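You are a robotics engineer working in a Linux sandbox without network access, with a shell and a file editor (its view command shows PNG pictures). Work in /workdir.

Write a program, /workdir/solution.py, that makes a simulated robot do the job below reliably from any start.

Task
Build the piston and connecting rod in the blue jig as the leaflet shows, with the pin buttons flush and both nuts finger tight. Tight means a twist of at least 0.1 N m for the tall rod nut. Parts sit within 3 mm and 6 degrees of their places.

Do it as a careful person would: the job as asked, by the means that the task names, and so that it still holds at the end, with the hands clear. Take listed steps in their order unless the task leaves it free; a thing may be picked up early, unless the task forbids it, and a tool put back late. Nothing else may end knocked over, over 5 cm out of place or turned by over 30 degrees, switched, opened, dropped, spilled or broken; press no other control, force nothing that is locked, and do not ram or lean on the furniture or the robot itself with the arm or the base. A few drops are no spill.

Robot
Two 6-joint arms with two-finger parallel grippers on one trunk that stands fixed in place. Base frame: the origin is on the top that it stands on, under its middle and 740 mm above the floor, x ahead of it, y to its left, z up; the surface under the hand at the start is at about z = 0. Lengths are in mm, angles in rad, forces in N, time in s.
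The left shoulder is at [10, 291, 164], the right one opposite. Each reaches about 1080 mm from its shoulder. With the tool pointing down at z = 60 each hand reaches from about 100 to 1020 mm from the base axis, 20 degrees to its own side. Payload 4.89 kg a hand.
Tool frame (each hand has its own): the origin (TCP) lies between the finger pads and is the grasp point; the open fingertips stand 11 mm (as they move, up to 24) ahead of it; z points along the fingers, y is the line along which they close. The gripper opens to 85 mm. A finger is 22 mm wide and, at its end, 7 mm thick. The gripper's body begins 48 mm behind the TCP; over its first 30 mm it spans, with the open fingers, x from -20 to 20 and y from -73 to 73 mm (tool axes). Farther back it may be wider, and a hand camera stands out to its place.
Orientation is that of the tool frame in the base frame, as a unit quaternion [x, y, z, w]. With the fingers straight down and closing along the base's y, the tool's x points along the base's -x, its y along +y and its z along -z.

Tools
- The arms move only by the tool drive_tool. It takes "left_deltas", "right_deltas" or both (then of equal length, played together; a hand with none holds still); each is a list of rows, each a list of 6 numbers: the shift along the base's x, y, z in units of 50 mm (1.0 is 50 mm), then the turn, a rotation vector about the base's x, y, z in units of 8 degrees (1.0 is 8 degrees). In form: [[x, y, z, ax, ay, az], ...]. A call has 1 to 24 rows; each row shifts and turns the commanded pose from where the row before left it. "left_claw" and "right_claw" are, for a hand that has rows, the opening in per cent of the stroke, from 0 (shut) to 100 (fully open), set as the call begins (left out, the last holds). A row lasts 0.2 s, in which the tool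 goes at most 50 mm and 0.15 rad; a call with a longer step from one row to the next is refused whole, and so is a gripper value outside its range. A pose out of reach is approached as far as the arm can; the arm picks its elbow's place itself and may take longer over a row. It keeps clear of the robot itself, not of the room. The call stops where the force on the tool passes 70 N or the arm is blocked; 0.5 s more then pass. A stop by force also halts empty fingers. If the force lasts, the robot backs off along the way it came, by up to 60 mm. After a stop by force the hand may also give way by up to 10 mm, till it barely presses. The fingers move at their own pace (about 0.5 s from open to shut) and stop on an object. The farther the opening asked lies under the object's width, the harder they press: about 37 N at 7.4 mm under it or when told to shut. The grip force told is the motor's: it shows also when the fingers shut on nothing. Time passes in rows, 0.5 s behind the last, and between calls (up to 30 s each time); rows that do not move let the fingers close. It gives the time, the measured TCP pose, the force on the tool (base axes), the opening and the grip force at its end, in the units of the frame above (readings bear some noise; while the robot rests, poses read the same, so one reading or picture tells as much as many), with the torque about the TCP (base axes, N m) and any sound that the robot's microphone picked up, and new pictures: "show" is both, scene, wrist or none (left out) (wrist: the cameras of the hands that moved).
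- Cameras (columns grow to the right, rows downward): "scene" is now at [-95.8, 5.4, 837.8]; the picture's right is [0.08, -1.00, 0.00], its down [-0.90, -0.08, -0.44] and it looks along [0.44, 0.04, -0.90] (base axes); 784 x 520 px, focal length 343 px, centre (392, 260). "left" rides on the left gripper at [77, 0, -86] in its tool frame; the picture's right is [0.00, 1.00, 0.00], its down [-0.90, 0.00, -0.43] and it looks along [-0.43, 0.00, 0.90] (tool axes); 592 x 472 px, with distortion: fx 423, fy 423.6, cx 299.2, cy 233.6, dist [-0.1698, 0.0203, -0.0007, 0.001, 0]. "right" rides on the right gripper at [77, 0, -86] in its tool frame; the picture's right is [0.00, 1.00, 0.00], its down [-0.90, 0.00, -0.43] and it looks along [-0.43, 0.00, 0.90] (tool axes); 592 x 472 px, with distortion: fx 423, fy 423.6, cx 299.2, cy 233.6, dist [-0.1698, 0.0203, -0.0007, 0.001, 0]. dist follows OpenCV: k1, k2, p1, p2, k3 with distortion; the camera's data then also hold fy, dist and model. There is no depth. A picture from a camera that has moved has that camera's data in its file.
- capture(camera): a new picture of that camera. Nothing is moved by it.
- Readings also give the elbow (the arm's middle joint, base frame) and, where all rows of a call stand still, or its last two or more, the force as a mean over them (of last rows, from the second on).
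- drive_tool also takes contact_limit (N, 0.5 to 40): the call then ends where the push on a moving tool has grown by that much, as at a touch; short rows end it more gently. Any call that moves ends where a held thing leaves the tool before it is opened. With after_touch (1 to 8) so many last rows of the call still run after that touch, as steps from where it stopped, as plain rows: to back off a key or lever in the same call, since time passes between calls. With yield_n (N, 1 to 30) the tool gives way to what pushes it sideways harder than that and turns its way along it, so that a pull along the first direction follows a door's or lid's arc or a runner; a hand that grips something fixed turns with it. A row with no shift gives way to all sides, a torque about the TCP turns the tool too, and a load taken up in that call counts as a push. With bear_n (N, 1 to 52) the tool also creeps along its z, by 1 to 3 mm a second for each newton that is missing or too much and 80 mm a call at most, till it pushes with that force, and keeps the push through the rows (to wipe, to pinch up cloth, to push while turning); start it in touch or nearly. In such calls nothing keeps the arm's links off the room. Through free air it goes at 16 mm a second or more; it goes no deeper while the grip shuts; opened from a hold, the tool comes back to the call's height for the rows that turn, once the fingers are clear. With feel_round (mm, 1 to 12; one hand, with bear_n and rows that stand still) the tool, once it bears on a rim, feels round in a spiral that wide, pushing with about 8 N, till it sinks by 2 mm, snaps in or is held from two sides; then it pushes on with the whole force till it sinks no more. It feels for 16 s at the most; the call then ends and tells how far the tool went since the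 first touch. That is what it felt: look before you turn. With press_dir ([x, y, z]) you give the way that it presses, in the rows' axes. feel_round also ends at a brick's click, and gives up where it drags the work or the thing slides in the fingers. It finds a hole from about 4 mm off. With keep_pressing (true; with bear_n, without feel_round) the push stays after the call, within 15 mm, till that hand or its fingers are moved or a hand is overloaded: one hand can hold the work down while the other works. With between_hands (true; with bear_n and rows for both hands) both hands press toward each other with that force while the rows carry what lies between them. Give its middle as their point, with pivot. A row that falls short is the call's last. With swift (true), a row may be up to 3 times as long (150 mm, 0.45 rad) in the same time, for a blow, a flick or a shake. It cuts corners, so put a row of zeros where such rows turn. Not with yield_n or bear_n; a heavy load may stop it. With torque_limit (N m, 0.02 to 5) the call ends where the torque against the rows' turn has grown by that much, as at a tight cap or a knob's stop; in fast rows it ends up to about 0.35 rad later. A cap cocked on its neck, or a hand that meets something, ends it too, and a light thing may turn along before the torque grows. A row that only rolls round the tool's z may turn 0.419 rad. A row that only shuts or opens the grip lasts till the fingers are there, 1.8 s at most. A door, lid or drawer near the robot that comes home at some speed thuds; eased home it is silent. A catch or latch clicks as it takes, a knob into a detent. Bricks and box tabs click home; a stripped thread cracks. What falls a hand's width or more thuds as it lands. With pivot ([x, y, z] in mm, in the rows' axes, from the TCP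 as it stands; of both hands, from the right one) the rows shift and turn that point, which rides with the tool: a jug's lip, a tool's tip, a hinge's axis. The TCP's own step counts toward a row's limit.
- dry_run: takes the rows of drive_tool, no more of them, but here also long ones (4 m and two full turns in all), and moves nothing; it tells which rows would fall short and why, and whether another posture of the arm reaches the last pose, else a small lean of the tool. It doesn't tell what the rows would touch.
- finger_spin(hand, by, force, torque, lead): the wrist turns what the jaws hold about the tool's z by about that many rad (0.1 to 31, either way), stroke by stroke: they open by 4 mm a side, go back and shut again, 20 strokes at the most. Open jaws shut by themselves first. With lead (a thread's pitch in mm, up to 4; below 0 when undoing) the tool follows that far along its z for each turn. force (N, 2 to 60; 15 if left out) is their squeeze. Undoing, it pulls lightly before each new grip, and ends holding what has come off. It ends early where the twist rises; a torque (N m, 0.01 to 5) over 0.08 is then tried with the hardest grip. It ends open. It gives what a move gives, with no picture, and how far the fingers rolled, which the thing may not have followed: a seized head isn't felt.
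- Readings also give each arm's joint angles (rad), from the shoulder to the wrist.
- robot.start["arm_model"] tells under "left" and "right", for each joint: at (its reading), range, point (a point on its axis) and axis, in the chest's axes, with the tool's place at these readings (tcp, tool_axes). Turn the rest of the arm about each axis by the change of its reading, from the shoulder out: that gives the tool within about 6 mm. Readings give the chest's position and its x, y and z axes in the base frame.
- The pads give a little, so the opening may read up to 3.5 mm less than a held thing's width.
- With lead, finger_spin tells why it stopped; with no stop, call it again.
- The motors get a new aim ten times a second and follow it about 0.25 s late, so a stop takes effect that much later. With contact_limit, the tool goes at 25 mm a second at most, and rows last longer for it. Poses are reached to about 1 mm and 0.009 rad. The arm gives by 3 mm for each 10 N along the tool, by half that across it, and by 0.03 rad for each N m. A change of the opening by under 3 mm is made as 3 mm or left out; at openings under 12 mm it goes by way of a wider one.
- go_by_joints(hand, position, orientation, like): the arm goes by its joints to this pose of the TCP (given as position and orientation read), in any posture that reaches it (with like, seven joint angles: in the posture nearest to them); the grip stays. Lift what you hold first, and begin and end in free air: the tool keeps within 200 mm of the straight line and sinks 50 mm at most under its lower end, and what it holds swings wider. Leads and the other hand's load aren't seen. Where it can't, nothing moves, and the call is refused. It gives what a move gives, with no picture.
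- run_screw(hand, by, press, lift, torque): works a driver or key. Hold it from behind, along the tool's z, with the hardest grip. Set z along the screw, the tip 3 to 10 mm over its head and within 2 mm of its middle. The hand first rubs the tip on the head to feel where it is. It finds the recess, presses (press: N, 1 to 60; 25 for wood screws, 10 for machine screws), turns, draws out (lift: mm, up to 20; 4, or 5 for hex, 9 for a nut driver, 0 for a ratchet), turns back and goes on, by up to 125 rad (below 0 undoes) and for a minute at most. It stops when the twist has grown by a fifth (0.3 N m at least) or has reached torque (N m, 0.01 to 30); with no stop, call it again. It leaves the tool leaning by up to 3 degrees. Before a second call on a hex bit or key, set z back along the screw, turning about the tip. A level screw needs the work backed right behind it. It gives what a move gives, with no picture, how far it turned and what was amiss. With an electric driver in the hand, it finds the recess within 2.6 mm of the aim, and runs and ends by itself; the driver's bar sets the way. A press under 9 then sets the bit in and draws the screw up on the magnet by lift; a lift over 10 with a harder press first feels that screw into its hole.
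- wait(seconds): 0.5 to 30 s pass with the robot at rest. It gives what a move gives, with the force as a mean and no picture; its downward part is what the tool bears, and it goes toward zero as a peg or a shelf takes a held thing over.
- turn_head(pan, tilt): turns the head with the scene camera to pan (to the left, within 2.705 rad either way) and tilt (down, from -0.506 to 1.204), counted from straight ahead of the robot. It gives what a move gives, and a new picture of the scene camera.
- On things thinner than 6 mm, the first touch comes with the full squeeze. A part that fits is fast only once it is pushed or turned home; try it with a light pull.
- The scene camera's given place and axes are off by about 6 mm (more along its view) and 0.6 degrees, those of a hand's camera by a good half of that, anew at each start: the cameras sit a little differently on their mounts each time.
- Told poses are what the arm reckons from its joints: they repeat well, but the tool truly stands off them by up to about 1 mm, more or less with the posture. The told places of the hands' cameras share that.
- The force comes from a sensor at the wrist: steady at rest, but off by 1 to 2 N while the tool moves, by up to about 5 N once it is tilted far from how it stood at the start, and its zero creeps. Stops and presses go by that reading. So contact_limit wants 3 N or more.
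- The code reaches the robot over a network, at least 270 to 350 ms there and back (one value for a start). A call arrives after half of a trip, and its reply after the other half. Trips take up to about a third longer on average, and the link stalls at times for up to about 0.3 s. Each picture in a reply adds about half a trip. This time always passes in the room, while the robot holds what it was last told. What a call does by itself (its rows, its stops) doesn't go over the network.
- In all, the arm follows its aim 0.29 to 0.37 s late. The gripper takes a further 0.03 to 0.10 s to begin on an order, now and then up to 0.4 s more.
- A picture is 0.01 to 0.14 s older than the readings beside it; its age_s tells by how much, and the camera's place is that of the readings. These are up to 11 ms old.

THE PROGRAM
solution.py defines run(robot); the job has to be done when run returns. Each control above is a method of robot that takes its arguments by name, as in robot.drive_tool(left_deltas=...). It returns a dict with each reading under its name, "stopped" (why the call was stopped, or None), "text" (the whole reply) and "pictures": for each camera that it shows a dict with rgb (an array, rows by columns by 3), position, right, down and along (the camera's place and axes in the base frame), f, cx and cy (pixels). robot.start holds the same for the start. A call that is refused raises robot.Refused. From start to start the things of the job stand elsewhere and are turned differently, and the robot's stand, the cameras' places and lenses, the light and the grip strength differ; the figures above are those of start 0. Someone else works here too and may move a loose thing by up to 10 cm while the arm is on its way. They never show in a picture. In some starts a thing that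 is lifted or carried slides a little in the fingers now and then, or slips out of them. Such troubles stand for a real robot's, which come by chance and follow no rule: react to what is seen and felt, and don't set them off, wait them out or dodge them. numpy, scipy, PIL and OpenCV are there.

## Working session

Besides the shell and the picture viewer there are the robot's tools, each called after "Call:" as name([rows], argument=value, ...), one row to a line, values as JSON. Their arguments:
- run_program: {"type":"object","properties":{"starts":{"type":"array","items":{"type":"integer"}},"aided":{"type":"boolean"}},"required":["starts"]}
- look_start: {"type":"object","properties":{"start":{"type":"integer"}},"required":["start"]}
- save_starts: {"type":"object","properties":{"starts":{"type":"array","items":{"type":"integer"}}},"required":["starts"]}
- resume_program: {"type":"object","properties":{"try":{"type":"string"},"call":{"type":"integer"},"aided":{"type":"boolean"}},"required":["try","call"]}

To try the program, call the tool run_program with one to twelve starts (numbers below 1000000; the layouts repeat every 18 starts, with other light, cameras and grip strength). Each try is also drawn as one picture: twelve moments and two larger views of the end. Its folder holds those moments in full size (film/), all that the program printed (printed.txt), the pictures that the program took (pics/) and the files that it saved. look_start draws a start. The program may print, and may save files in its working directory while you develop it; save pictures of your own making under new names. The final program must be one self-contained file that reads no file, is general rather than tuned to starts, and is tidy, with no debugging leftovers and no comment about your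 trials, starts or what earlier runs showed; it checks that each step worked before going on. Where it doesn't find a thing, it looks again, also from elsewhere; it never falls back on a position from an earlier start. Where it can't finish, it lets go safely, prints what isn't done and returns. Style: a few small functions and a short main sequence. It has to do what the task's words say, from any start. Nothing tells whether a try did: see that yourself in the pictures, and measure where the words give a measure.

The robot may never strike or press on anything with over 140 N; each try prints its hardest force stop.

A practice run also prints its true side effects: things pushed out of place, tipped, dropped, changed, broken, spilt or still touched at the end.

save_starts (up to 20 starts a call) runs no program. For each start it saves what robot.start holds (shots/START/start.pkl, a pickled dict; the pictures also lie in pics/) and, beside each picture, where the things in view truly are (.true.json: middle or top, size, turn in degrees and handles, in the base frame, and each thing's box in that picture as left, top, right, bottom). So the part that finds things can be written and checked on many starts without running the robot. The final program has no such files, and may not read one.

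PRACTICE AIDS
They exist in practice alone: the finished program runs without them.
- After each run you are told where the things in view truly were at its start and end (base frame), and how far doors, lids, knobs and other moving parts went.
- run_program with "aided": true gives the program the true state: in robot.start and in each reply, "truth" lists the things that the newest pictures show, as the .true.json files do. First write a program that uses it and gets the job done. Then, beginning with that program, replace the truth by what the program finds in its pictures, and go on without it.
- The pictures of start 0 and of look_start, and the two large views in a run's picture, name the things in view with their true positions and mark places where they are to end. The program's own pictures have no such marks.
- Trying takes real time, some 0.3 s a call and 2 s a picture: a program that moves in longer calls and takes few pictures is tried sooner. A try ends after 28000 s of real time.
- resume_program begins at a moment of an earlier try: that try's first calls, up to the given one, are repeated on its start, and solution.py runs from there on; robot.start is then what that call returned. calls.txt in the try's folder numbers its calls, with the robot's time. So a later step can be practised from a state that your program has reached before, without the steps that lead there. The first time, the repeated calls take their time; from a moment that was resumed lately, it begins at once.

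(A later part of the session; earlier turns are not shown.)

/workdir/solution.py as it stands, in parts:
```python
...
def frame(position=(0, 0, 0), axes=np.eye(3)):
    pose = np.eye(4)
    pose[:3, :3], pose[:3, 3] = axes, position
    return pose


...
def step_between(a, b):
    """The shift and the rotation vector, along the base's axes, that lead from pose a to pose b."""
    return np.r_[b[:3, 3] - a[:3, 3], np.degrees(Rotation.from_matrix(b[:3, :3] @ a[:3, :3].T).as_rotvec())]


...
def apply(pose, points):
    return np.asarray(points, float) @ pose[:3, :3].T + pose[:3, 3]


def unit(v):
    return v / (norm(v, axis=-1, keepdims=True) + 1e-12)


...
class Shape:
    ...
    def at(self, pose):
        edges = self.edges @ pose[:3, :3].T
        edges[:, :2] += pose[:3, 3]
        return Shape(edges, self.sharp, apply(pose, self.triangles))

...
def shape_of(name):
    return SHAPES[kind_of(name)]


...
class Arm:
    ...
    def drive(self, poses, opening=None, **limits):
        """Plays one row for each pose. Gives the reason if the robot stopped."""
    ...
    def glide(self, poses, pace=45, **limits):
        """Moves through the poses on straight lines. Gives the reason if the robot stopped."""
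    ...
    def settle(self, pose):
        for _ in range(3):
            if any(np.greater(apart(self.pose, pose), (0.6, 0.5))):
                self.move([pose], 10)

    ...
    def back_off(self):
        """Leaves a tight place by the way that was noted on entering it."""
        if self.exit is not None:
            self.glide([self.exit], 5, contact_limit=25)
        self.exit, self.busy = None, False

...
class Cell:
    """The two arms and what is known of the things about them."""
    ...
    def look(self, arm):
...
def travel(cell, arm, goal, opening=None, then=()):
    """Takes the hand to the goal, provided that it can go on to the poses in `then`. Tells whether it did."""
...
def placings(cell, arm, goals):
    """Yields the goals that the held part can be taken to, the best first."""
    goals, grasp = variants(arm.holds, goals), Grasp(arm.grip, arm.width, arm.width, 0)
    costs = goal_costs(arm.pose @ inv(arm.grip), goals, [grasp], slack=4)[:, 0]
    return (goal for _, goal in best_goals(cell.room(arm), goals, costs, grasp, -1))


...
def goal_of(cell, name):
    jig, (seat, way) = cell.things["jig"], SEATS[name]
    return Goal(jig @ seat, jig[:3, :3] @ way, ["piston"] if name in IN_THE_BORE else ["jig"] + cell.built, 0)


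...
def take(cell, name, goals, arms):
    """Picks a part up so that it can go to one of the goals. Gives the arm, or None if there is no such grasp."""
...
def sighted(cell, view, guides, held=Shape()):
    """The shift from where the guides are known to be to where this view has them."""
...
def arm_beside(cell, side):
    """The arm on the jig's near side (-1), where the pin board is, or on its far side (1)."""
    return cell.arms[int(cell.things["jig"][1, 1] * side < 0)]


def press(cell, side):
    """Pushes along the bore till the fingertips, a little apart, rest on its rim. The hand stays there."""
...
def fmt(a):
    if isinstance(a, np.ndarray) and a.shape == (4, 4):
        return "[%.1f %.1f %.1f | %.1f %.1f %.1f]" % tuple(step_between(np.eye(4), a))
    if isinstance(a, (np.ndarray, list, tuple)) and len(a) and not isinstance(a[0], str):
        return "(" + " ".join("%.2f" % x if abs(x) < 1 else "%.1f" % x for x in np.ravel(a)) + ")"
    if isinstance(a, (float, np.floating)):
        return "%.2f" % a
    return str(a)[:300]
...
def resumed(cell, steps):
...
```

```bash
cd /workdir; cat src/60_plan.py src/90_main.py src/dev.py src/build.sh; ls runs | tail -20; ls work
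```

```text
# ---------------------------------------------------------------- choosing grasps

# A grasp is the tool's pose in a part's frame, with the part's width there and the opening to come with.
Grasp = namedtuple("Grasp", "pose width opening cost")
# A goal is a pose for a part, the way from there to where it sets out, and the things to take sight on.
Goal = namedtuple("Goal", "pose way guides cost")

UP = np.array([0.0, 0, 1])
HOVER, SPARE, MOST_TILT, SEATING_TILT = 40, 8, 56, 33
HALF_TURNS = [UPRIGHT, turn("z", 180)]
ROLLS = [turn("y", angle) for angle in range(0, 360, 30)]
ROUND_ABOUT = {"pin": 1, "button": 1, "gauge": 1, "nut": 2}
SYMMETRIES = {"piston": HALF_TURNS, "rod": HALF_TURNS, "shell": HALF_TURNS, "cap": HALF_TURNS, "button": ROLLS,
              "pin": [a @ b for a in HALF_TURNS for b in ROLLS], "gauge": [a @ b for a in HALF_TURNS for b in ROLLS],
              "nut": [turn("z", angle) for angle in range(0, 360, 60)]}


def pinch(point, yaw, width, depths, offsets=(0,), cost=0, lean=0):
    """Yields the grasps all round a closing line, which runs along y unless it is turned by `yaw` or `lean`.

    The tips go past the point by one of the depths (the deeper, the more sliding the grasp outlasts),
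    and the pads are set off to the side by one of the offsets."""
    line = frame(point) @ turn("z", yaw) @ turn("x", lean) @ DOWN
    for swing, depth, offset, flip in product(range(0, 360, 15), depths, offsets, HALF_TURNS):
        pose = line @ turn("y", swing) @ shift(offset, 0, depth - tip_reach(width)) @ flip
        for spare, extra in ((14, 0), (7, 10)):
            yield Grasp(pose, width, min(width + spare, WIDE_OPEN), cost + extra + abs(offset) + 3 * (depths[0] - depth))


PINCHES = {
    "piston": [((0, 0, z), yaw, 56, (16, 8), (0,), abs(yaw) / 2) for z in (38, 12) for yaw in (0, -20, 20, -55, 55, 90)],
    "rod": [((0, 0, 12), 90, 64.8, (9,)), ((0, 0, -10), 90, 74, (3,), (0, -8, 8), 20)],
    "pin": [((0, -14.5, 0), 90, 14, (9,), (-7, 7)), ((0, -13, 0), 90, 14, (4,), (-7, 7), 20)],
    "button": [((0, 0.7, 0), 90, 14, (7,), (-8.5, 8.5)), ((0, 1.2, 0), 90, 14, (2.5,), (-8.5, 8.5), 20)],
    "shell": [((x, 0, z), 0, 25.2, (9, 2.2), (0, -7, 7), abs(x)) for x, z in arc(20, 210, 330, 5)],
    "gauge": [((0, 0, 0), 0, 26, (5,)), ((0, -6, 0), 90, 33.4, (4,), (0, -7, 7), 30)],
    "cap": [((0, 0, 10), 90, 73.4, (7, 3), (0, -8, 8)), ((0, 0, 14), 90, 73.4, (3,), (-4, 4), 20),
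            ((0, 0, 29), 0, 20, (4,), (0,), 10), ((0, 0, 31), 0, 20, (4,), (0, -7, 7), 18),
            ((0, 0, 25.1), 0, 19.3, (6,), (0,), 20, 90)],
    "nut": [((0, 0, 11.5), 0, 13, (7.5, 4), (0, -7, 7)), ((0, 0, 10), 90, 15, (3, 0), (0, -7, 7), 60),
            ((0, 0, 11.5), 90, 15, (0,), (-3.5, 3.5), 70),
            *(((0, 0, 10), yaw, 14, (0,), (-3, 3), 150, lean) for yaw in (-12, 12) for lean in (-2, 2))],
}


@cache
def grasps_of(kind):
    grasps = (grasp._replace(pose=same @ grasp.pose)
              for way in PINCHES[kind] for grasp in pinch(*way) for same in SYMMETRIES[kind])
    return list({(np.round(grasp.pose * 20).astype(int).tobytes(), grasp.opening): grasp for grasp in grasps}.values())


def variants(name, goals):
    """The goals in all turns in which the part looks the same."""
    return [goal._replace(pose=goal.pose @ same) for goal in goals for same in SYMMETRIES[kind_of(name)]]


def tilts(parts, grasps, most):
    """The tool's tilt for each pose of a part and each grasp; infinite if too much, or if a tip meets the table."""
    x, y, z, height = np.einsum("mi,nij->jmn", np.array(parts)[:, 2], [grasp.pose for grasp in grasps])
    width = np.array([grasp.width for grasp in grasps])
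    lowest = height + z * tip_reach(width) - 11 * abs(x) - (width / 2 + 7.5) * abs(y)
    angles = np.degrees(np.arccos(np.clip(-z, -1, 1)))
    return np.where((angles < most) & (lowest > -1), angles, np.inf)


def goal_costs(part, goals, grasps, slack=0):
    """For each goal and each grasp, the cost of taking a part there, leaving aside what is in the way."""
    most = [[slack + (SEATING_TILT if goal.guides else MOST_TILT)] for goal in goals]
    return (tilts([goal.pose for goal in goals], grasps, most)
            + [[goal.cost + 0.05 * apart(part, goal.pose)[1]] for goal in goals])


def taking_cost(room, tool, grasp):
    hover = tool @ shift(z=-HOVER)
    return room.crowding([tool, tool @ shift(z=-15), hover, shift(z=60) @ hover], grasp.opening)


def putting_cost(room, goal, grip, width, least=0.3):
    tool = goal.pose @ grip
    way_in = [frame(share * goal.way) @ tool for share in (0, 1, 0.5, 0.2)]
    way_out = [tool, tool @ shift(z=-HOVER), shift(z=60) @ tool @ shift(z=-HOVER)]
    cost = room.crowding(way_in, width, least)
    return cost + room.crowding(way_out, min(width + SPARE, WIDE_OPEN), least) if cost < np.inf else cost


def best_goals(room, goals, costs, grasp, least=0.3):
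    """Yields the goals that a grasp serves, each with its whole cost, the best first."""
    options = [(costs[index], goals[index]) for index in np.argsort(costs)[:40]]
    return cheapest(options, lambda goal: putting_cost(room, goal, grasp.pose, grasp.width, least))


def plans(cell, name, goals, arms):
    """Yields arm, grasp and goal by which a part can be taken to a goal: the best first, and no two alike."""
    def surcharge(arm, grasp, costs):
        tool, (room, cleared) = part @ grasp.pose, rooms[arm]
        if taking_cost(room, tool, grasp) + cleared.crowding([tool], grasp.width) == np.inf:
            return np.inf
        putting = next(best_goals(cleared, goals, costs, grasp), [np.inf])[0] - costs.min()
        return taking_cost(room, tool, grasp) + cleared.crowding([tool], grasp.width) + putting

    part, goals, grasps = cell.things[name], variants(name, goals), grasps_of(kind_of(name))
    taking = [(tilt + grasp.cost, grasp) for tilt, grasp in zip(tilts([part], grasps, MOST_TILT)[0], grasps) if tilt < np.inf]
    putting = goal_costs(part, goals, [grasp for _, grasp in taking]).T
    options = ((cost + costs.min() + effort(arm, part[:3, 3]), arm, grasp, costs)
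               for (cost, grasp), costs in zip(taking, putting) for arm in arms)
    rooms, offered = {arm: (cell.room(arm), cell.room(arm, without=[name])) for arm in arms}, set()
    for _, arm, grasp, costs in cheapest(options, surcharge):
        for _, goal in islice(best_goals(rooms[arm][1], goals, costs, grasp), 2):
            likeness = arm, np.round(np.array([part, goal.pose]) @ grasp.pose * (3, 3, 3, 0.02)).astype(int).tobytes()
            if likeness not in offered:
                offered.add(likeness)
                yield arm, grasp, goal


def placings(cell, arm, goals):
    """Yields the goals that the held part can be taken to, the best first."""
    goals, grasp = variants(arm.holds, goals), Grasp(arm.grip, arm.width, arm.width, 0)
    costs = goal_costs(arm.pose @ inv(arm.grip), goals, [grasp], slack=4)[:, 0]
    return (goal for _, goal in best_goals(cell.room(arm), goals, costs, grasp, -1))


def spare_goals(cell, name, final):
    """Places to set a part down at, in order to take it anew: the better, the more it lies as it finally shall.

    Their costs hold some chance, so that a second attempt differs from the first."""
    def tightness(points, radius):
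        free = cdist(points, taken[:, :points.shape[1]]).min(1) - radius
        return 2000 / np.clip(free, 0.1, 70)

    kind, shape = kind_of(name), shape_of(name)
    taken = np.concatenate([skin_at(*thing) for thing in cell.things.items() if thing[0] != name])
    spots = np.mgrid[150:411:20, -330:331:20].reshape(2, -1).T
    costs = tightness(spots, norm(np.ptp(shape.triangles, axis=(0, 1))) / 2) + 0.1 * norm(spots - (330, 0), axis=1)
    goals = []
    while costs.min() < 200 and len(goals) < 150:
        spot, cost = spots[costs.argmin()], costs.min()
        costs[norm(spots - spot, axis=1) < 90] = np.inf
        for (attitude, _), yaw in product(RESTS[kind], range(0, 360, 30)):
            pose = shift(*spot) @ turn("z", yaw) @ resting(shape, attitude)
            top = max(((pose @ same)[:3, :3] @ final.pose[2, :3] for same in SYMMETRIES[kind]), key=lambda v: v[2])
            next_hand = pose[:3, 3] + 130 * unit(top + UP)
            goals.append(Goal(pose, 25 * UP, [], cost + 2.5 * np.degrees(np.arccos(np.clip(top[2], -1, 1)))
                              + min(tightness(next_hand[None], 40)[0], 100) + cell.chance.uniform(0, 15)))
    if name in KEPT and kind != "button" and KEPT[name][0] in cell.things:
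        holder, seat = KEPT[name]
        goals.append(Goal(cell.things[holder] @ seat, (115 if kind == "rod" else 35) * UP, [holder], 30))
    return goals


# ---------------------------------------------------------------- the job

def recover(cell):
    for arm in cell.arms:
        with suppress(Setback):
            check_hold(cell, arm)
        if arm.holds is None and arm.opening == 0:
            arm.set_jaws(arm.width + 4)
        arm.back_off()


def persist(cell, step, *parts):
    """Repeats a step until it tells that it is done."""
    for _ in range(12):
        try:
            if step(cell, *parts):
                return
        except (Setback, cell.robot.Refused) as setback:
            print("Setback:", setback)
            note("SETBACK", setback)  # dev
            recover(cell)
    raise Unfinished("all attempts failed")


def clear_hands(cell):
    """Sets down what is still held and parks both arms."""
    for arm in cell.arms:
        if arm.holds is not None and not put(cell, arm, spare_goals(cell, arm.holds, goal_of(cell, arm.holds))):
            return False
    for arm in sorted(cell.arms, key=lambda arm: -arm.aim[2, 3]):
        park(cell, arm)
    return True


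def run(robot):
    cell = Cell(robot)
    steps = [("finding the things", survey), ("piston", install, "piston"), ("rod", install, "rod"),
             ("pin", fit_pin), ("pin buttons", fit_buttons),
             *((part, install, part) for part in ("lower shell", "gauge", "upper shell", "cap")),
             *((nut, fit_nut, nut) for nut in ("first nut", "second nut")),
             ("pressing the buttons flush again", fit_buttons)]
    steps = resumed(cell, steps)  # dev
    try:
        while steps:
            checkpoint(cell, steps)  # dev
            persist(cell, *steps[0][1:])
            steps.pop(0)
    except Unfinished as reason:
        print(f"Stopped, as {reason}. Not done: {', '.join(step[0] for step in steps)}.")
        note("UNFINISHED", reason)  # dev
        recover(cell)
    try:
        persist(cell, clear_hands)
    except Unfinished:
        print("The hands could not be taken clear.")


import resource, pickle, os, time, traceback
LOG = []
STATE = dict(t=0, calls=0, pics=0, robot=None)
def fmt(a):
    if isinstance(a, np.ndarray) and a.shape == (4, 4):
        return "[%.1f %.1f %.1f | %.1f %.1f %.1f]" % tuple(step_between(np.eye(4), a))
    if isinstance(a, (np.ndarray, list, tuple)) and len(a) and not isinstance(a[0], str):
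        return "(" + " ".join("%.2f" % x if abs(x) < 1 else "%.1f" % x for x in np.ravel(a)) + ")"
    if isinstance(a, (float, np.floating)):
        return "%.2f" % a
    return str(a)[:300]
def note(*args):
    with open("log.txt", "a") as f:
        f.write("%6.1f " % STATE["t"] + " ".join(fmt(a) for a in args) + "\n")
def watch(arm, poses, limits):
    r = arm.reading; STATE["t"] = r["t"]
    with open("moves.txt", "a") as f:
        f.write("%6.1f %s n%d %s miss %s F %s w %.1f %s %s\n" % (r["t"], arm.side, len(poses), fmt(arm.pose), fmt(step_between(poses[-1], arm.pose)), fmt(r[arm.side + "_force"]), arm.width, limits or "", r["stopped"] or ""))
    if r["stopped"] and not limits:
        note("STOP", arm.side, arm.pose, r["stopped"])
    extra = [k for k in r if "sound" in k or "heard" in k or "micro" in k]
    if extra:
        note("SOUND", [str(r[k]) for k in extra])
TRUE_NAME = dict(piston="new piston", rod="connecting rod", pin="gudgeon pin", button="pin button", shell="bearing shell", gauge="crankpin gauge", cap="rod cap", nut="tall rod nut")
DISTURB = dict(size=0.0, done=set())
def disturbed(cell, end, way, goal):
    name = [a.holds for a in cell.arms if a.holds][0]
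    seed = int(abs(cell.robot.start["left_position"][0] * 10))
    if not goal.guides or name in DISTURB["done"] or not DISTURB["size"] or seed % 3:
        return end
    DISTURB["done"].add(name)
    v = np.random.default_rng(seed + len(DISTURB["done"])).normal(size=3)
    v = unit(v - way * (v @ way)) * DISTURB["size"]
    note("disturbed", v)
    return frame(v) @ end
def keep(view, arm, cell, reply):
    STATE["pics"] += 1
    truth, extra = reply.get("truth") or [], []
    if arm.holds:
        at = apply(view.tool @ inv(arm.grip), middle(shape_of(arm.holds)))
        same = [t for t in truth if t["name"] == TRUE_NAME[kind_of(arm.holds)] and "centre" in t]
        if same:
            t = min(same, key=lambda t: norm(t["centre"] - at))
            extra = ["TRUE-belief", t["centre"] - at, "tilt", t["tilt"], "yaw", t["yaw"]]
    elif arm.busy or "second button" in cell.built and arm.width < 45:
        extra = [(t["name"][-6:], t["centre"][1]) for t in truth if t["name"] in ("new piston", "gudgeon pin", "pin button") and "centre" in t]
        extra = [str(extra)] if extra else []
    note("pic", STATE["pics"], arm.side, *extra)
    os.makedirs("views", exist_ok=True)
    meta = {k: v for k, v in view.__dict__.items() if k not in ("image", "field", "blind")}
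    pickle.dump(dict(meta=meta, truth=truth, things=dict(cell.things), holds=arm.holds, grip=arm.grip, side=arm.side, kept=list(cell.kept), built=list(cell.built),
                     poses={a.side: a.pose for a in cell.arms}), open("views/%03d.pkl" % STATE["pics"], "wb"))
def checkpoint(cell, steps):
    note("=====", steps[0][0], "cpu", time.process_time(), "MB", resource.getrusage(resource.RUSAGE_SELF).ru_maxrss // 1024, time.strftime("%H:%M"))
    state = dict(left=len(steps), t=STATE["t"], things=cell.things, last_seen=cell.last_seen, kept=cell.kept, built=cell.built,
                 arms=[{k: v for k, v in arm.__dict__.items() if k not in ("robot", "reading")} for arm in cell.arms])
    pickle.dump(state, open("state%02d.pkl" % len(steps), "wb"))
RESUME = None
def resumed(cell, steps):
    if RESUME is None:
        return steps
    state = pickle.loads(RESUME)
    cell.things, cell.last_seen, cell.kept, cell.built = state["things"], state["last_seen"], state["kept"], state["built"]
    reading = cell.robot.wait(seconds=0.5)
    for arm, saved in zip(cell.arms, state["arms"]):
        arm.__dict__.update(saved); arm.reading = reading
    return steps[-state["left"]:]
#!/bin/sh
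# usage: build.sh dev [state.pkl to resume from] | final
cd /workdir/src
if [ "$1" = final ]; then cat [1-9]*.py | grep -v '# dev$' > ../solution.py
else cat [1-9]*.py dev.py > ../solution.py
  [ -n "$2" ] && python3 -c "print('RESUME =', repr(open('/workdir/$2','rb').read()))" >> ../solution.py
fi
cd ..; python3 -c "import solution" && wc -l solution.py
015_start8
015_start9
016_start13
016_start14
016_start15
016_start16
016_start17
017_start0
017_start10
017_start4
018_start4
019_start1
019_start12
019_start15
020_start19
020_start20
020_start23
020_start25
020_start26
020_start30
FE.pkl
a.txt
b.txt
bear.pkl
body.pkl
cal.pkl
cap.pkl
crop.py
data.py
dv.py
exp1.py
exp10.py
exp2.py
exp3.py
exp4.py
exp5.py
exp6.py
exp7.py
exp8.py
exp9.py
exp_arm.py
explore1.py
explore2.py
explore3.py
fake.py
fit_body.py
fit_body2.py
fit_body3.py
fit_body4.py
geo.py
jig.pkl
joint.pkl
kin.py
lib0.py
m.png
m2.png
m_all.py
m_jig.py
m_joint.py
mont.py
nut.pkl
offline.py
pin.pkl
pis.pkl
rod.pkl
scenes0.png
scenes1.png
sol_kin.py
src_v1
src_v2
sub.py
t_cal.py
t_cal2.py
t_cal3.py
t_dbg.py
t_det.py
t_grip.py
t_grip2.py
t_hand.py
t_l1.py
t_nut.py
t_nut2.py
t_plan.py
t_plan2.py
t_see.py
t_seq.py
t_stand.py
t_wall.py
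t_wall2.py
things0.pkl
things1.pkl
things10.pkl
things11.pkl
things12.pkl
things13.pkl
things14.pkl
things15.pkl
things16.pkl
things17.pkl
things2.pkl
things3.pkl
things4.pkl
things5.pkl
things6.pkl
things7.pkl
things8.pkl
things9.pkl
```

```bash
cd /workdir; for s in 26 20 23; do echo "== $s"; awk '/===== pin/,/===== lower/' runs/020_start$s/log.txt | cut -c1-230 | head -60; done
```

```text
== 26
 217.5 ===== pin cpu 101.37 MB 389 19:47
 230.0 take pin left [-0.0 -21.5 15.5 | 127.3 127.3 -0.0] 28 7 (0.00 0.00)
 230.0 pic 23 left
 230.0 confirm pin board [-1.4 0.6 -0.2 | 0.0 -0.0 0.1] 0.72
 230.0 confirm pin [-0.1 0.4 -0.0 | 0.0 0.0 0.0] 0.59
 250.0 pic 24 left TRUE-belief (1.2 -0.98 -0.32) tilt 2 yaw -89.00
 250.0 in hand pin (0.01 1.1 -0.92 1.3 0.00 0.52) -> (0.25 0.07 0.23) 0.51
 250.0 sighted piston [-0.1 -0.2 0.1 | -0.0 0.0 1.0] 0.83
 258.2 insert pin 0.43 (1.4 0.10 0.00)
 262.4 pic 25 left
 262.4 sighted piston [0.2 0.7 0.3 | 0.0 -0.0 0.9] 0.82
 262.4 inspect pin [0.0 0.0 -0.0 | -0.0 0.0 0.0] 0.00
 269.6 pic 26 left
 269.6 locate pin [191.6 175.8 17.9 | 2.4 1.8 68.6] 0.61
 277.0 pic 27 left
 282.8 pic 28 left
 282.8 closely pin [220.4 53.2 62.9 | 0.0 0.0 -173.2] 0.64
 300.9 press -1 [-0.0 -19.4 18.5 | -115.2 115.2 22.4] -2.08 (0.80 3.2 -0.30) False
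 303.5 ===== pin buttons cpu 111.03 MB 389 19:50
 316.4 take first button left [-0.0 -7.8 17.5 | 127.3 127.3 -0.0] 28 8.50 (4.0 0.00)
 316.4 pic 29 left
 316.4 confirm pin board [1.1 0.1 0.2 | 0.0 -0.0 0.1] 0.78
 316.4 confirm first button [-0.5 -0.2 0.0 | -0.0 -0.0 -0.3] 0.56
 331.9 pic 30 left TRUE-belief (1.7 -1.0 0.28) tilt 88 yaw -12.00
 331.9 in hand first button (0.05 0.12 -0.00 -0.30 -0.00 0.15) -> (0.10 0.01 0.26) 0.50
 331.9 sighted piston [0.1 1.1 0.0 | 0.0 -0.0 2.2] 0.68
 336.8 insert first button -0.04 (1.3 0.10 -0.90)
 341.1 pic 31 left
 341.1 sighted piston [0.1 0.8 0.1 | -0.0 0.0 0.8] 0.75
 341.1 inspect first button [-0.0 0.0 0.0 | -0.0 0.0 0.0] 0.00
 348.4 pic 32 left
 348.4 locate first button [220.2 64.4 62.9 | 0.0 0.0 -170.8] 0.42
 358.0 pic 33 left
 366.4 pic 34 left
 366.4 closely first button [218.2 62.2 60.8 | 0.6 -6.5 -168.8] 0.70
 388.9 press -1 [-0.0 -19.4 18.5 | -115.2 115.2 22.4] -2.18 (0.80 2.8 -0.60) False
 397.6 take second button right [-0.0 -7.8 17.5 | 127.3 -127.3 0.0] 28 8.50 (4.0 0.00)
 397.6 pic 35 right
 397.6 confirm bearing board [0.7 0.4 0.5 | 0.0 0.0 -0.1] 0.77
 397.6 confirm second button [-0.0 -0.2 0.0 | -0.0 0.0 0.0] 0.78
 411.9 pic 36 right TRUE-belief (0.85 -2.7 -1.6) tilt 87 yaw -34.00
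 411.9 in hand second button (0.01 0.08 -0.15 -1.1 -0.00 -0.00) -> (0.01 -0.00 -0.35) 0.51
 411.9 sighted piston [0.4 -0.6 0.0 | 0.0 -0.0 1.0] 0.68
 416.8 insert second button 0.26 (0.50 -0.60 -0.10)
 420.9 pic 37 right
 420.9 sighted piston [0.0 -0.0 0.0 | -0.0 0.0 0.9] 0.74
 420.9 inspect second button [-0.8 -0.3 -0.2 | 0.1 0.0 -0.4] 0.43
 433.0 press 1 [-0.0 -21.7 15.7 | -110.4 110.4 29.6] 1.60 (0.90 -2.2 0.00) True
 436.9 pic 38 right [('piston', 29.0), ('on pin', 29.0), ('button', 48.0), ('button', 10.0)]
 436.9 brass (118.7 71.1 14.8) (156.0 137.9 132.7)
 441.6 pic 39 left [('piston', 29.0), ('on pin', 29.0), ('button', 48.0), ('button', 10.0)]
 441.6 brass (109.2 61.8 10.4) (156.6 133.4 125.7)
 441.6 ===== lower shell cpu 130.05 MB 389 19:55
== 20
 254.0 ===== pin cpu 100.80 MB 399 19:48
 268.5 take pin right [-0.0 -21.5 15.5 | 127.3 127.3 -0.0] 28 7 (0.00 0.00)
 268.5 pic 23 right
 268.5 confirm pin board [0.5 -0.1 -0.2 | 0.0 0.0 -0.0] 0.73
 268.5 confirm pin [0.1 -0.1 -0.0 | 0.0 0.0 0.1] 0.69
 287.1 pic 24 right TRUE-belief (-1.1 -0.75 -1.0) tilt 2 yaw 91.00
 287.1 in hand pin (0.07 -5.4 -6.9 -1.7 0.02 -0.06) -> (0.02 -0.30 1.4) 0.59
 287.1 sighted piston [0.3 -1.2 0.0 | 0.0 0.0 -1.5] 0.81
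 293.9 insert pin 8.91 (0.10 0.90 -0.30)
 299.1 felt -6.39 (-0.44 6.4 2.4 -2.0 -0.09 0.22) (-0.60 -2.9 0.20) 5]
stopped in row 2 (right hand): it sank and bears again, or is held from two sides; the commanded pose is now the measured one
 303.3 pic 25 right
 303.3 sighted piston [0.2 0.4 0.2 | -0.0 0.0 -1.3] 0.76
 303.3 inspect pin [0.0 0.0 0.0 | -0.0 0.0 -0.0] 0.00
 310.2 pic 26 right
 310.2 locate pin [113.9 75.1 17.1 | 0.0 0.0 -180.0] 0.71
 315.9 pic 27 right
 329.4 pic 28 right
 329.4 closely pin [178.6 55.6 62.9 | -0.0 0.0 177.5] 0.54
 348.2 press -1 [-0.0 -19.4 18.5 | -115.2 115.2 22.4] -0.75 (2.5 -7.6 1.3) False
 350.9 ===== pin buttons cpu 112.72 MB 399 19:51
 369.5 take first button right [8.7 -7.8 15.1 | -110.4 -110.4 29.6] 28 8.50 (30.2 0.00)
 369.5 pic 29 right
 369.5 confirm pin board [0.6 -0.4 0.2 | 0.0 -0.0 -0.0] 0.71
 369.5 confirm first button [-0.3 -0.2 0.0 | -0.0 -0.0 -0.2] 0.53
 383.6 pic 30 right TRUE-belief (-0.83 -1.1 -2.4) tilt 90 yaw -180.00
 383.6 in hand first button (0.02 -1.2 -9.3 -0.26 0.00 -0.01) -> (0.01 0.06 -7.2) 0.47
 383.6 sighted piston [0.0 0.5 0.2 | 0.0 -0.0 -0.8] 0.72
 388.4 insert first button 7.01 (-0.20 0.30 -1.0)
 394.8 felt -3.29 (0.40 3.3 -2.8 -0.82 -0.07 -0.08) (0.40 -2.2 -1.8) 5]
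stopped in row 2 (right hand): it sank and bears again, or is held from two sides; the commanded pose is now the measured one
 398.9 pic 31 right
 398.9 sighted piston [-0.1 0.3 0.2 | -0.0 -0.0 -1.2] 0.78
 398.9 inspect first button [0.0 0.0 0.0 | -0.0 -0.0 -0.0] 0.00
 405.9 pic 32 right
 405.9 locate first button [176.4 38.2 62.9 | 0.6 -30.0 -0.8] 0.57
 411.0 pic 33 right
 419.6 pic 34 right
 419.6 closely first button [176.7 40.3 63.4 | -1.0 -30.0 -3.7] 0.76
 433.0 press -1 [-0.0 -19.4 18.5 | -115.2 115.2 22.4] -0.45 (1.0 -1.9 -1.0) True
 445.6 take second button left [-0.0 -7.8 17.5 | 127.3 -127.3 0.0] 28 8.50 (4.0 0.00)
 445.6 pic 35 left
 445.6 confirm bearing board [-0.7 0.6 0.4 | 0.0 0.0 -0.0] 0.79
 445.6 confirm second button [-0.2 -0.1 0.0 | -0.0 0.0 0.0] 0.79
 462.3 pic 36 left TRUE-belief (-0.48 0.98 -0.33) tilt 89 yaw 164.00
 462.3 in hand second button (0.06 -5.1 -6.6 -0.06 0.00 0.07) -> (-0.12 -0.15 -0.89) 0.53
 462.3 sighted piston [0.4 -0.7 0.1 | 0.0 0.0 -0.4] 0.64
 467.3 insert second button -0.16 (0.80 1.4 0.00)
 471.8 pic 37 left
 471.8 sighted piston [0.3 0.1 0.0 | -0.0 -0.0 -1.2] 0.75
 471.8 inspect second button [-0.0 -1.0 -0.8 | 1.0 0.0 0.2] 0.78
 486.4 press 1 [-6.6 -21.7 14.2 | -106.0 94.2 4.6] 0.07 (-0.10 2.6 0.30) True
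 490.3 pic 38 left [('piston', 70.0), ('on pin', 70.0), ('button', 52.0), ('button', 89.0)]
 490.3 brass (115.3 72.9 19.9) (153.0 133.3 125.6)
 495.1 pic 39 right [('piston', 70.0), ('on pin', 70.0), ('button', 52.0), ('button', 89.0)]
 495.1 brass (76.9 42.6 5.5) (114.4 95.9 89.9)
 495.1 ===== lower shell cpu 133.96 MB 399 19:56
== 23
 219.9 ===== pin cpu 100.33 MB 395 19:46
 237.1 take pin right [-0.0 -21.5 15.5 | 127.3 127.3 -0.0] 28 7 (0.00 0.00)
 237.1 pic 23 right
 237.1 confirm pin board [-0.4 0.1 -0.2 | 0.0 -0.0 0.2] 0.72
 237.1 confirm pin [-0.0 0.3 -0.0 | 0.0 -0.0 -0.1] 0.55
 253.7 pic 24 right TRUE-belief (-0.31 0.13 0.65) tilt 2 yaw -89.00
 253.7 in hand pin (0.02 2.2 -2.7 -1.7 0.01 0.16) -> (0.11 0.17 2.0) 0.56
 253.7 sighted piston [0.0 -0.6 0.1 | 0.0 0.0 0.0] 0.79
 259.2 insert pin 0.05 (0.60 1.1 3.1)
 263.2 pic 25 right
 263.2 sighted piston [-0.3 0.1 0.1 | 0.0 -0.0 1.0] 0.72
 263.2 inspect pin [-0.0 0.0 -0.0 | 0.0 0.0 0.0] 0.00
 270.3 pic 26 right
 270.3 locate pin [139.0 104.1 17.0 | 0.4 0.4 96.5] 0.66
 277.6 pic 27 right
 284.8 pic 28 right
 284.8 closely pin [172.3 0.5 62.5 | -0.3 6.0 -176.4] 0.67
 308.8 press -1 [-0.0 -19.4 18.5 | -115.2 115.2 22.4] -1.29 (1.3 3.5 1.3) False
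 311.4 ===== pin buttons cpu 111.27 MB 395 19:50
 323.9 take first button left [-8.7 -7.8 15.1 | -110.4 110.4 -29.6] 28 8.50 (30.2 0.00)
 323.9 pic 29 left
 323.9 confirm pin board [0.9 1.0 0.1 | -0.0 -0.0 -0.2] 0.77
 323.9 confirm first button [-0.2 -0.1 -0.0 | 0.0 0.0 0.0] 0.71
 345.0 pic 30 left TRUE-belief (-0.10 1.6 -0.35) tilt 90 yaw -180.00
 345.0 in hand first button (0.00 -3.8 -4.4 0.87 -0.00 -0.10) -> (0.05 -0.09 -0.66) 0.44
 345.0 sighted piston [0.3 1.7 0.1 | -0.0 0.0 0.4] 0.54
 351.8 insert first button -0.01 (-0.90 0.60 0.00)
 355.6 pic 31 left
 355.6 sighted piston [-0.1 1.1 0.0 | -0.0 -0.0 1.3] 0.75
 355.6 inspect first button [0.2 -0.0 0.2 | -0.3 -0.0 -0.1] 0.28
 362.3 pic 32 left
 362.3 locate first button [158.6 89.3 0.0 | 90.0 -0.2 -0.2] 0.60
 367.1 pic 33 left
 373.3 pic 34 left
 373.3 closely first button [160.6 83.8 9.0 | -17.9 -1.8 9.8] 0.42
 387.2 take first button left [-0.0 -12.7 19.0 | -119.3 -119.3 -15.7] 28 28.50 (3.0 15.0)
 387.2 pic 35 left
 387.2 confirm first button [-1.2 0.1 0.0 | -0.0 0.2 -0.5] 0.44
 407.8 pic 36 left TRUE-belief (0.32 0.04 -0.59) tilt 93 yaw 1.00
 407.8 in hand first button (0.01 0.08 -0.47 1.1 -0.00 0.05) -> (0.02 0.01 -0.37) 0.37
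 407.8 sighted piston [0.0 0.3 0.3 | -0.0 -0.0 2.2] 0.76
 412.4 insert first button 0.23 (0.70 0.30 0.50)
 416.7 pic 37 left
 416.7 sighted piston [-0.2 0.4 0.3 | -0.0 0.0 0.9] 0.75
 416.7 inspect first button [0.1 0.1 -0.0 | -0.0 -0.0 0.3] 0.52
 436.0 press -1 [-0.0 -19.4 18.5 | -115.2 115.2 22.4] -1.49 (1.6 4.1 1.5) False
 445.0 take second button right [8.7 -7.8 15.1 | 110.4 -110.4 -29.6] 28 8.50 (30.2 0.00)
 445.0 pic 38 right
 445.0 confirm bearing board [0.3 1.1 0.1 | 0.0 -0.0 0.0] 0.67
 445.0 confirm second button [-0.3 -0.1 0.0 | -0.0 -0.0 -0.1] 0.77
 464.4 pic 39 right TRUE-belief (-0.51 -1.2 0.50) tilt 88 yaw -6.00
 464.4 in hand second button (0.01 4.7 -5.2 -1.9 -0.00 -0.05) -> (0.08 0.15 -0.20) 0.52
 464.4 sighted piston [-0.0 -0.3 0.0 | 0.0 -0.0 0.6] 0.73
 469.1 insert second button 0.10 (0.30 -1.4 -0.60)
 473.3 pic 40 right
 473.3 sighted piston [0.2 0.1 -0.0 | -0.0 -0.0 0.4] 0.78
 473.3 inspect second button [0.1 -0.0 -0.0 | -0.0 -0.0 0.0] 0.21
 480.0 pic 41 right
 480.0 locate second button [117.7 28.5 11.0 | 89.7 -7.9 -7.9] 0.36
 480.0 closely second button [172.1 -52.6 62.9 | 0.0 -0.0 -0.0] 0
```

```bash
cd /workdir; cat work/crop.py work/dv.py; ls runs/020_start26 | head -40; ls runs/020_start26/pics | head; tail -30 runs/020_start26/printed.txt
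```

```text
"""crop.py run n,n,.. x,y,z(jig frame) radius_mm [-o] : crops round a point of the jig frame"""
import sys; sys.path.insert(0,'/workdir/work')
from dv import *
a=sys.argv; ims=[]
for item in a[1].split(';'):
    run,ns=item.split(':')
    for n in map(int,ns.split(',')):
        v,d=get(run,n); c=np.array([float(x) for x in a[2].split(',')])
        J=d['things']['jig']
        if '-w' in a: J=np.eye(4)
        if '-m' in a: c[1]=abs(c[1])*np.sign((np.linalg.inv(J)@v.pose)[1,3])
        c=S.apply(J,c); r=int(float(a[3])*423/np.linalg.norm(v.eye-c)); v.image=v.raw.astype(np.float32)
        sol=solid(d)
        if d['holds']: sol=sol+S.shape_of(d['holds']).at(v.tool@np.linalg.inv(d['grip']))
        im=overlay(v,[sol] if '-o' in a else [],None,170/r,(c,r))[::-1,::-1].copy()
        cv2.putText(im,f'{run[-2:]}:{n}',(5,18),0,0.6,(255,255,0),2); ims.append(im[:340,:340])
sheet(ims,4)
"""dv.py run n[,n..] [-s scale] [-r radius] : overlays of saved views; crops round the TCP"""
import sys,glob,pickle,re,numpy as np,cv2
sys.path.insert(0,'/workdir'); sys.path.insert(0,'/workdir/work')
import solution as S
from data import overlay,sheet
from PIL import Image
def get(run,n):
    d=pickle.load(open(f'/workdir/runs/{run}/views/{n:03d}.pkl','rb'))
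    pics=sorted(p for p in glob.glob(f'/workdir/runs/{run}/pics/*.png') if not p.split('/')[-1].startswith('000'))
    v=S.View.__new__(S.View); v.__dict__.update(d['meta']); v.field=None
    v.raw=np.asarray(Image.open(pics[n-1]).convert('RGB')); v.image=cv2.GaussianBlur(v.raw.astype(np.float32),(0,0),0.7)
    other='left' if d['side']=='right' else 'right'
    bars=[S.MAST]+S.links(d['side'],d['poses'][d['side']])[:3]+S.links(other,d['poses'][other])
    v.blind=sum((S.bar(*l) for l in bars),S.finger_shape(v.opening).at(v.tool)).triangles
    return v,d
def solid(d,without=()): return sum((S.shape_of(n).at(p) for n,p in d['things'].items() if n not in without),S.Shape())
if __name__=='__main__':
    a=sys.argv; opt=lambda k,x: float(a[a.index(k)+1]) if k in a else x
    ims=[]
    for n in map(int,a[2].split(',')):
        v,d=get(a[1],n); sol=solid(d)
        if d['holds']: sol=sol+S.shape_of(d['holds']).at(v.tool@np.linalg.inv(d['grip']))
        r=opt('-r',0)
        im=overlay(v,[] if '-n' in a else [sol],None,opt('-s',1),(S.apply(v.tool,(opt('-x',0),0,opt('-z',25))),r) if r else None)
        ims.append(im[::-1,::-1])
    sheet(ims,int(opt('-c',3)))
calls.txt
film
film.png
log.txt
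moves.txt
pics
printed.txt
solution.py
state01.pkl
state02.pkl
state03.pkl
state04.pkl
state05.pkl
state06.pkl
state07.pkl
state08.pkl
state09.pkl
state10.pkl
state11.pkl
state12.pkl
views
000_left.json
000_left.png
000_right.json
000_right.png
000_scene.json
000_scene.png
006_left.json
006_left.png
010_left.json
010_left.png
```

```bash
cd /workdir; export OMP_NUM_THREADS=1; python3 work/crop.py "020_start23:30,31,36,37,39,40;020_start26:30,31,36,37;020_start20:30,36" 0,38,63 38 -m
```

```text
(no output)
```

View /workdir/work/m.png

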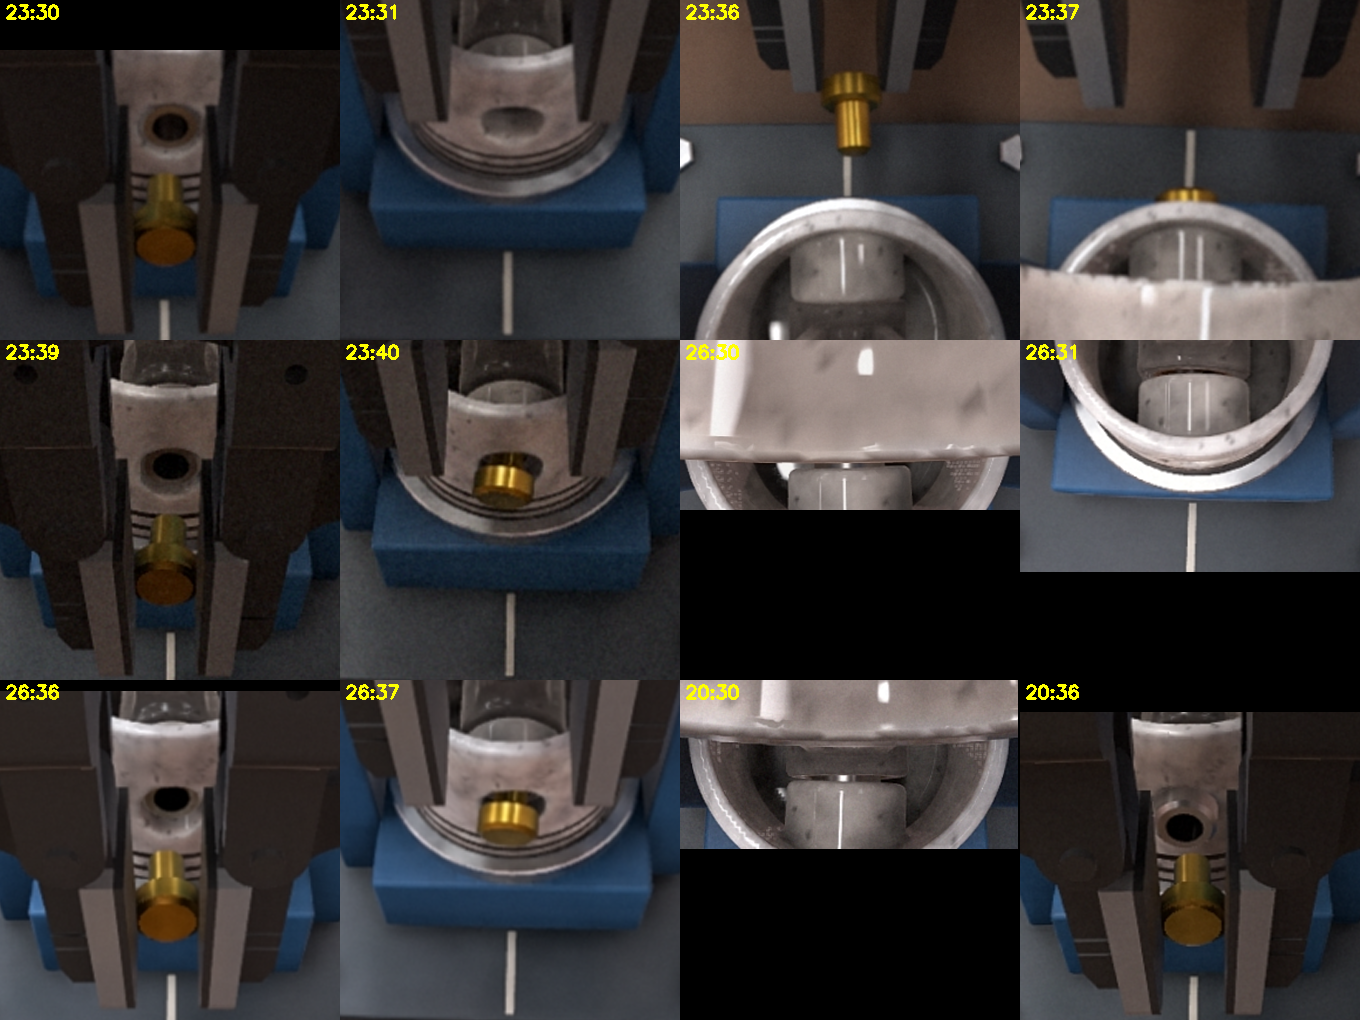

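```bash
cd /workdir; grep -n "===== " runs/020_start26/log.txt | cut -c1-60; awk '{print}' runs/020_start26/calls.txt | awk -F'[ :=]+' '1' | grep -n -E "30[0-9]\.[0-9]" | head; sed -n 1,3p runs/020_start26/calls.txt; awk '$1>296 && $1<345' runs/020_start26/moves.txt | cut -c1-170
```

```text
1:   0.0 ===== finding the things cpu 0.81 MB 89 19:39
28: 112.1 ===== piston cpu 90.37 MB 389 19:44
39: 178.0 ===== rod cpu 96.06 MB 389 19:45
51: 217.5 ===== pin cpu 101.37 MB 389 19:47
69: 303.5 ===== pin buttons cpu 111.03 MB 389 19:50
103: 441.6 ===== lower shell cpu 130.05 MB 389 19:55
115: 498.0 ===== gauge cpu 146.96 MB 389 19:56
127: 539.4 ===== upper shell cpu 153.97 MB 490 19:58
139: 582.0 ===== cap cpu 163.03 MB 490 19:59
150: 631.6 ===== first nut cpu 177.45 MB 491 20:01
168: 809.0 ===== second nut cpu 199.75 MB 552 20:06
186: 987.9 ===== pressing the buttons flush again cpu 224.58
133:133 300.9 s drive_tool
134:134 303.5 s drive_tool
135:135 307.8 s dry_run
136:136 309.1 s drive_tool
1 4.0 s drive_tool
2 4.5 s dry_run
3 5.7 s drive_tool
 296.1 left n1 [220.4 111.1 80.1 | 115.2 115.2 -22.2] miss (0.04 0.42 -0.39 0.06 -0.08 0.02) F (0.60 0.10 -0.60) w 6.5  
 300.9 left n19 [220.4 75.1 79.8 | 115.3 115.2 -22.2] miss (0.04 0.92 -0.69 0.08 -0.09 -0.06) F (0.80 3.2 -0.30) w 6.5 {'contact_limit': 8} 
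 303.5 left n8 [220.3 111.1 80.0 | 115.3 115.2 -22.2] miss (-0.06 0.42 -0.49 0.08 -0.09 -0.06) F (0.70 -0.10 -0.90) w 6.5 {'contact_limit': 25} 
 309.1 left n1 [220.7 111.1 109.6 | 115.3 115.2 -22.2] miss (0.34 0.42 -0.44 0.08 -0.09 -0.06) F (0.40 0.00 -1.3) w 6.5  
 310.6 left n1 [220.7 111.1 109.6 | 115.3 115.2 -22.2] miss (0.17 0.21 -0.22 0.04 -0.05 -0.03) F (0.50 -0.10 -1.6) w 28.3  
 316.4 left n24 [410.9 261.3 94.1 | 118.9 -131.3 3.7] miss (-0.15 0.11 -0.11 0.27 0.11 -0.05) F (0.30 -0.30 -0.10) w 28.3  
 320.1 left n8 [410.9 259.3 54.1 | 118.9 -131.3 3.7] miss (0.64 0.62 -0.41 0.27 0.11 0.09) F (0.30 -0.50 0.00) w 28.3 {'contact_limit': 9} 
 321.4 left n1 [410.8 259.3 54.1 | 118.9 -131.3 3.7] miss (0.54 0.62 -0.41 0.27 0.11 0.09) F (0.40 -0.50 -0.30) w 28.3  
 322.6 left n1 [409.9 258.5 54.3 | 118.9 -131.3 4.4] miss (-0.36 -0.18 -0.21 0.01 -0.28 0.11) F (0.40 -0.40 -0.40) w 28.3  
 324.1 left n1 [409.8 258.4 54.2 | 118.8 -131.4 4.4] miss (-0.28 -0.19 -0.20 0.00 -0.14 -0.03) F (-0.30 -0.40 -0.20) w 13.7  
 326.2 left n5 [412.1 277.0 53.7 | 118.8 -131.4 4.4] miss (0.04 0.46 0.45 0.01 -0.28 0.02) F (0.60 -0.60 -0.70) w 13.7 {'contact_limit': 20} 
 328.8 left n2 [411.8 276.8 140.0 | 118.9 -131.3 4.3] miss (-0.26 0.26 -0.04 0.02 -0.12 0.10) F (0.30 -0.30 -1.1) w 13.7  
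 331.9 left n10 [220.4 98.2 80.8 | 126.9 -127.3 -0.0] miss (0.04 0.57 0.38 -0.16 0.16 -0.16) F (0.30 -0.30 -0.10) w 13.7  
 334.4 left n1 [218.6 96.4 80.6 | -129.3 124.9 0.7] miss (-0.14 -0.04 0.31 0.18 0.16 -0.07) F (0.40 -0.40 -0.60) w 13.7  
 336.8 left n7 [218.8 70.4 80.4 | 129.4 -125.1 -0.2] miss (0.06 -0.04 0.11 -0.22 0.07 -0.07) F (1.3 0.10 -0.90) w 13.7 {'contact_limit': 8} 
 338.4 left n1 [218.7 70.3 80.4 | -129.2 124.9 -0.4] miss (-0.04 -0.14 0.11 -0.21 -0.42 -0.07) F (0.20 0.00 -0.90) w 22.4  
 341.1 left n8 [218.5 70.3 120.3 | 129.3 -125.0 -0.2] miss (-0.25 0.07 0.01 -0.31 0.15 -0.07) F (-0.30 -0.50 -0.80) w 22.4 {'contact_limit': 25} 
 344.4 left n2 [218.5 70.3 180.7 | 129.4 -125.1 0.0] miss (-0.25 0.07 0.41 -0.30 -0.01 -0.07) F (0.30 -0.40 -0.80) w 22.4  
```

```bash
cd /workdir; cat > work/exp11.py <<'EOF'

def truths(cell, reply):
    J = inv(cell.things["jig"]); out = []
    for t in reply.get("truth") or []:
        if t["name"] in ("new piston", "gudgeon pin", "pin button") and "centre" in t:
            c = apply(J, t["centre"])
            if abs(c[0]) < 30 and abs(c[1]) < 80:
                out.append("%s(%.1f %.1f %.1f t%s)" % (t["name"][-6:], *c, t["tilt"]))
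    return " ".join(out)

def run(robot):
    cell = Cell(robot); resumed(cell, [0] * 12)
    near, far = arm_beside(cell, -1), arm_beside(cell, 1)
    goal = goal_of(cell, "first button")
    press(cell, 1)
    arm = take(cell, "first button", [goal], [near])
    goal = next(placings(cell, arm, [goal]))
    end0 = goal.pose @ arm.grip
    travel(cell, arm, frame(goal.way) @ end0, then=[end0])
    view = cell.look(arm)
    end0 = sighted(cell, view, goal.guides, shape_of(arm.holds).at(view.tool @ inv(arm.grip))) @ end0
    way = unit(goal.way); J = cell.things["jig"][:3, :3]
    for dx, dz in ((0, 0), (0, 1.2), (0, -1.2), (1.5, 0), (-1.5, 0), (0, 2.4), (0, -2.4), (2, 2), (0, 0)):
        end = frame(J @ (dx, 0, dz)) @ end0
        arm.exit = frame(goal.way) @ end
        arm.settle(arm.exit)
        arm.glide([frame(12 * way) @ end], 5, contact_limit=6)
        stop = arm.glide([frame(-6 * way) @ end], 2, contact_limit=6)
        print((dx, dz), "push", fmt(J.T @ step_between(end, arm.pose)[:3]), fmt(J.T @ arm.reading[arm.side + "_force"]), bool(stop), truths(cell, robot.capture(camera=arm.side)))
        t0 = arm.reading["t"]
        arm.drive([arm.aim] * 2, bear_n=8, feel_round=3, press_dir=(-way).tolist())
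        print("     feel", fmt(J.T @ step_between(end, arm.pose)[:3]), fmt(J.T @ arm.reading[arm.side + "_force"]), "%.0fs" % (arm.reading["t"] - t0), (arm.reading["stopped"] or "")[25:70], truths(cell, robot.capture(camera=arm.side)))
        arm.back_off()
        print("     out ", arm.width, truths(cell, robot.capture(camera=arm.side)))
EOF
src/build.sh dev runs/020_start26/state08.pkl; cat work/exp11.py >> solution.py
```

```text
1844 solution.py
```

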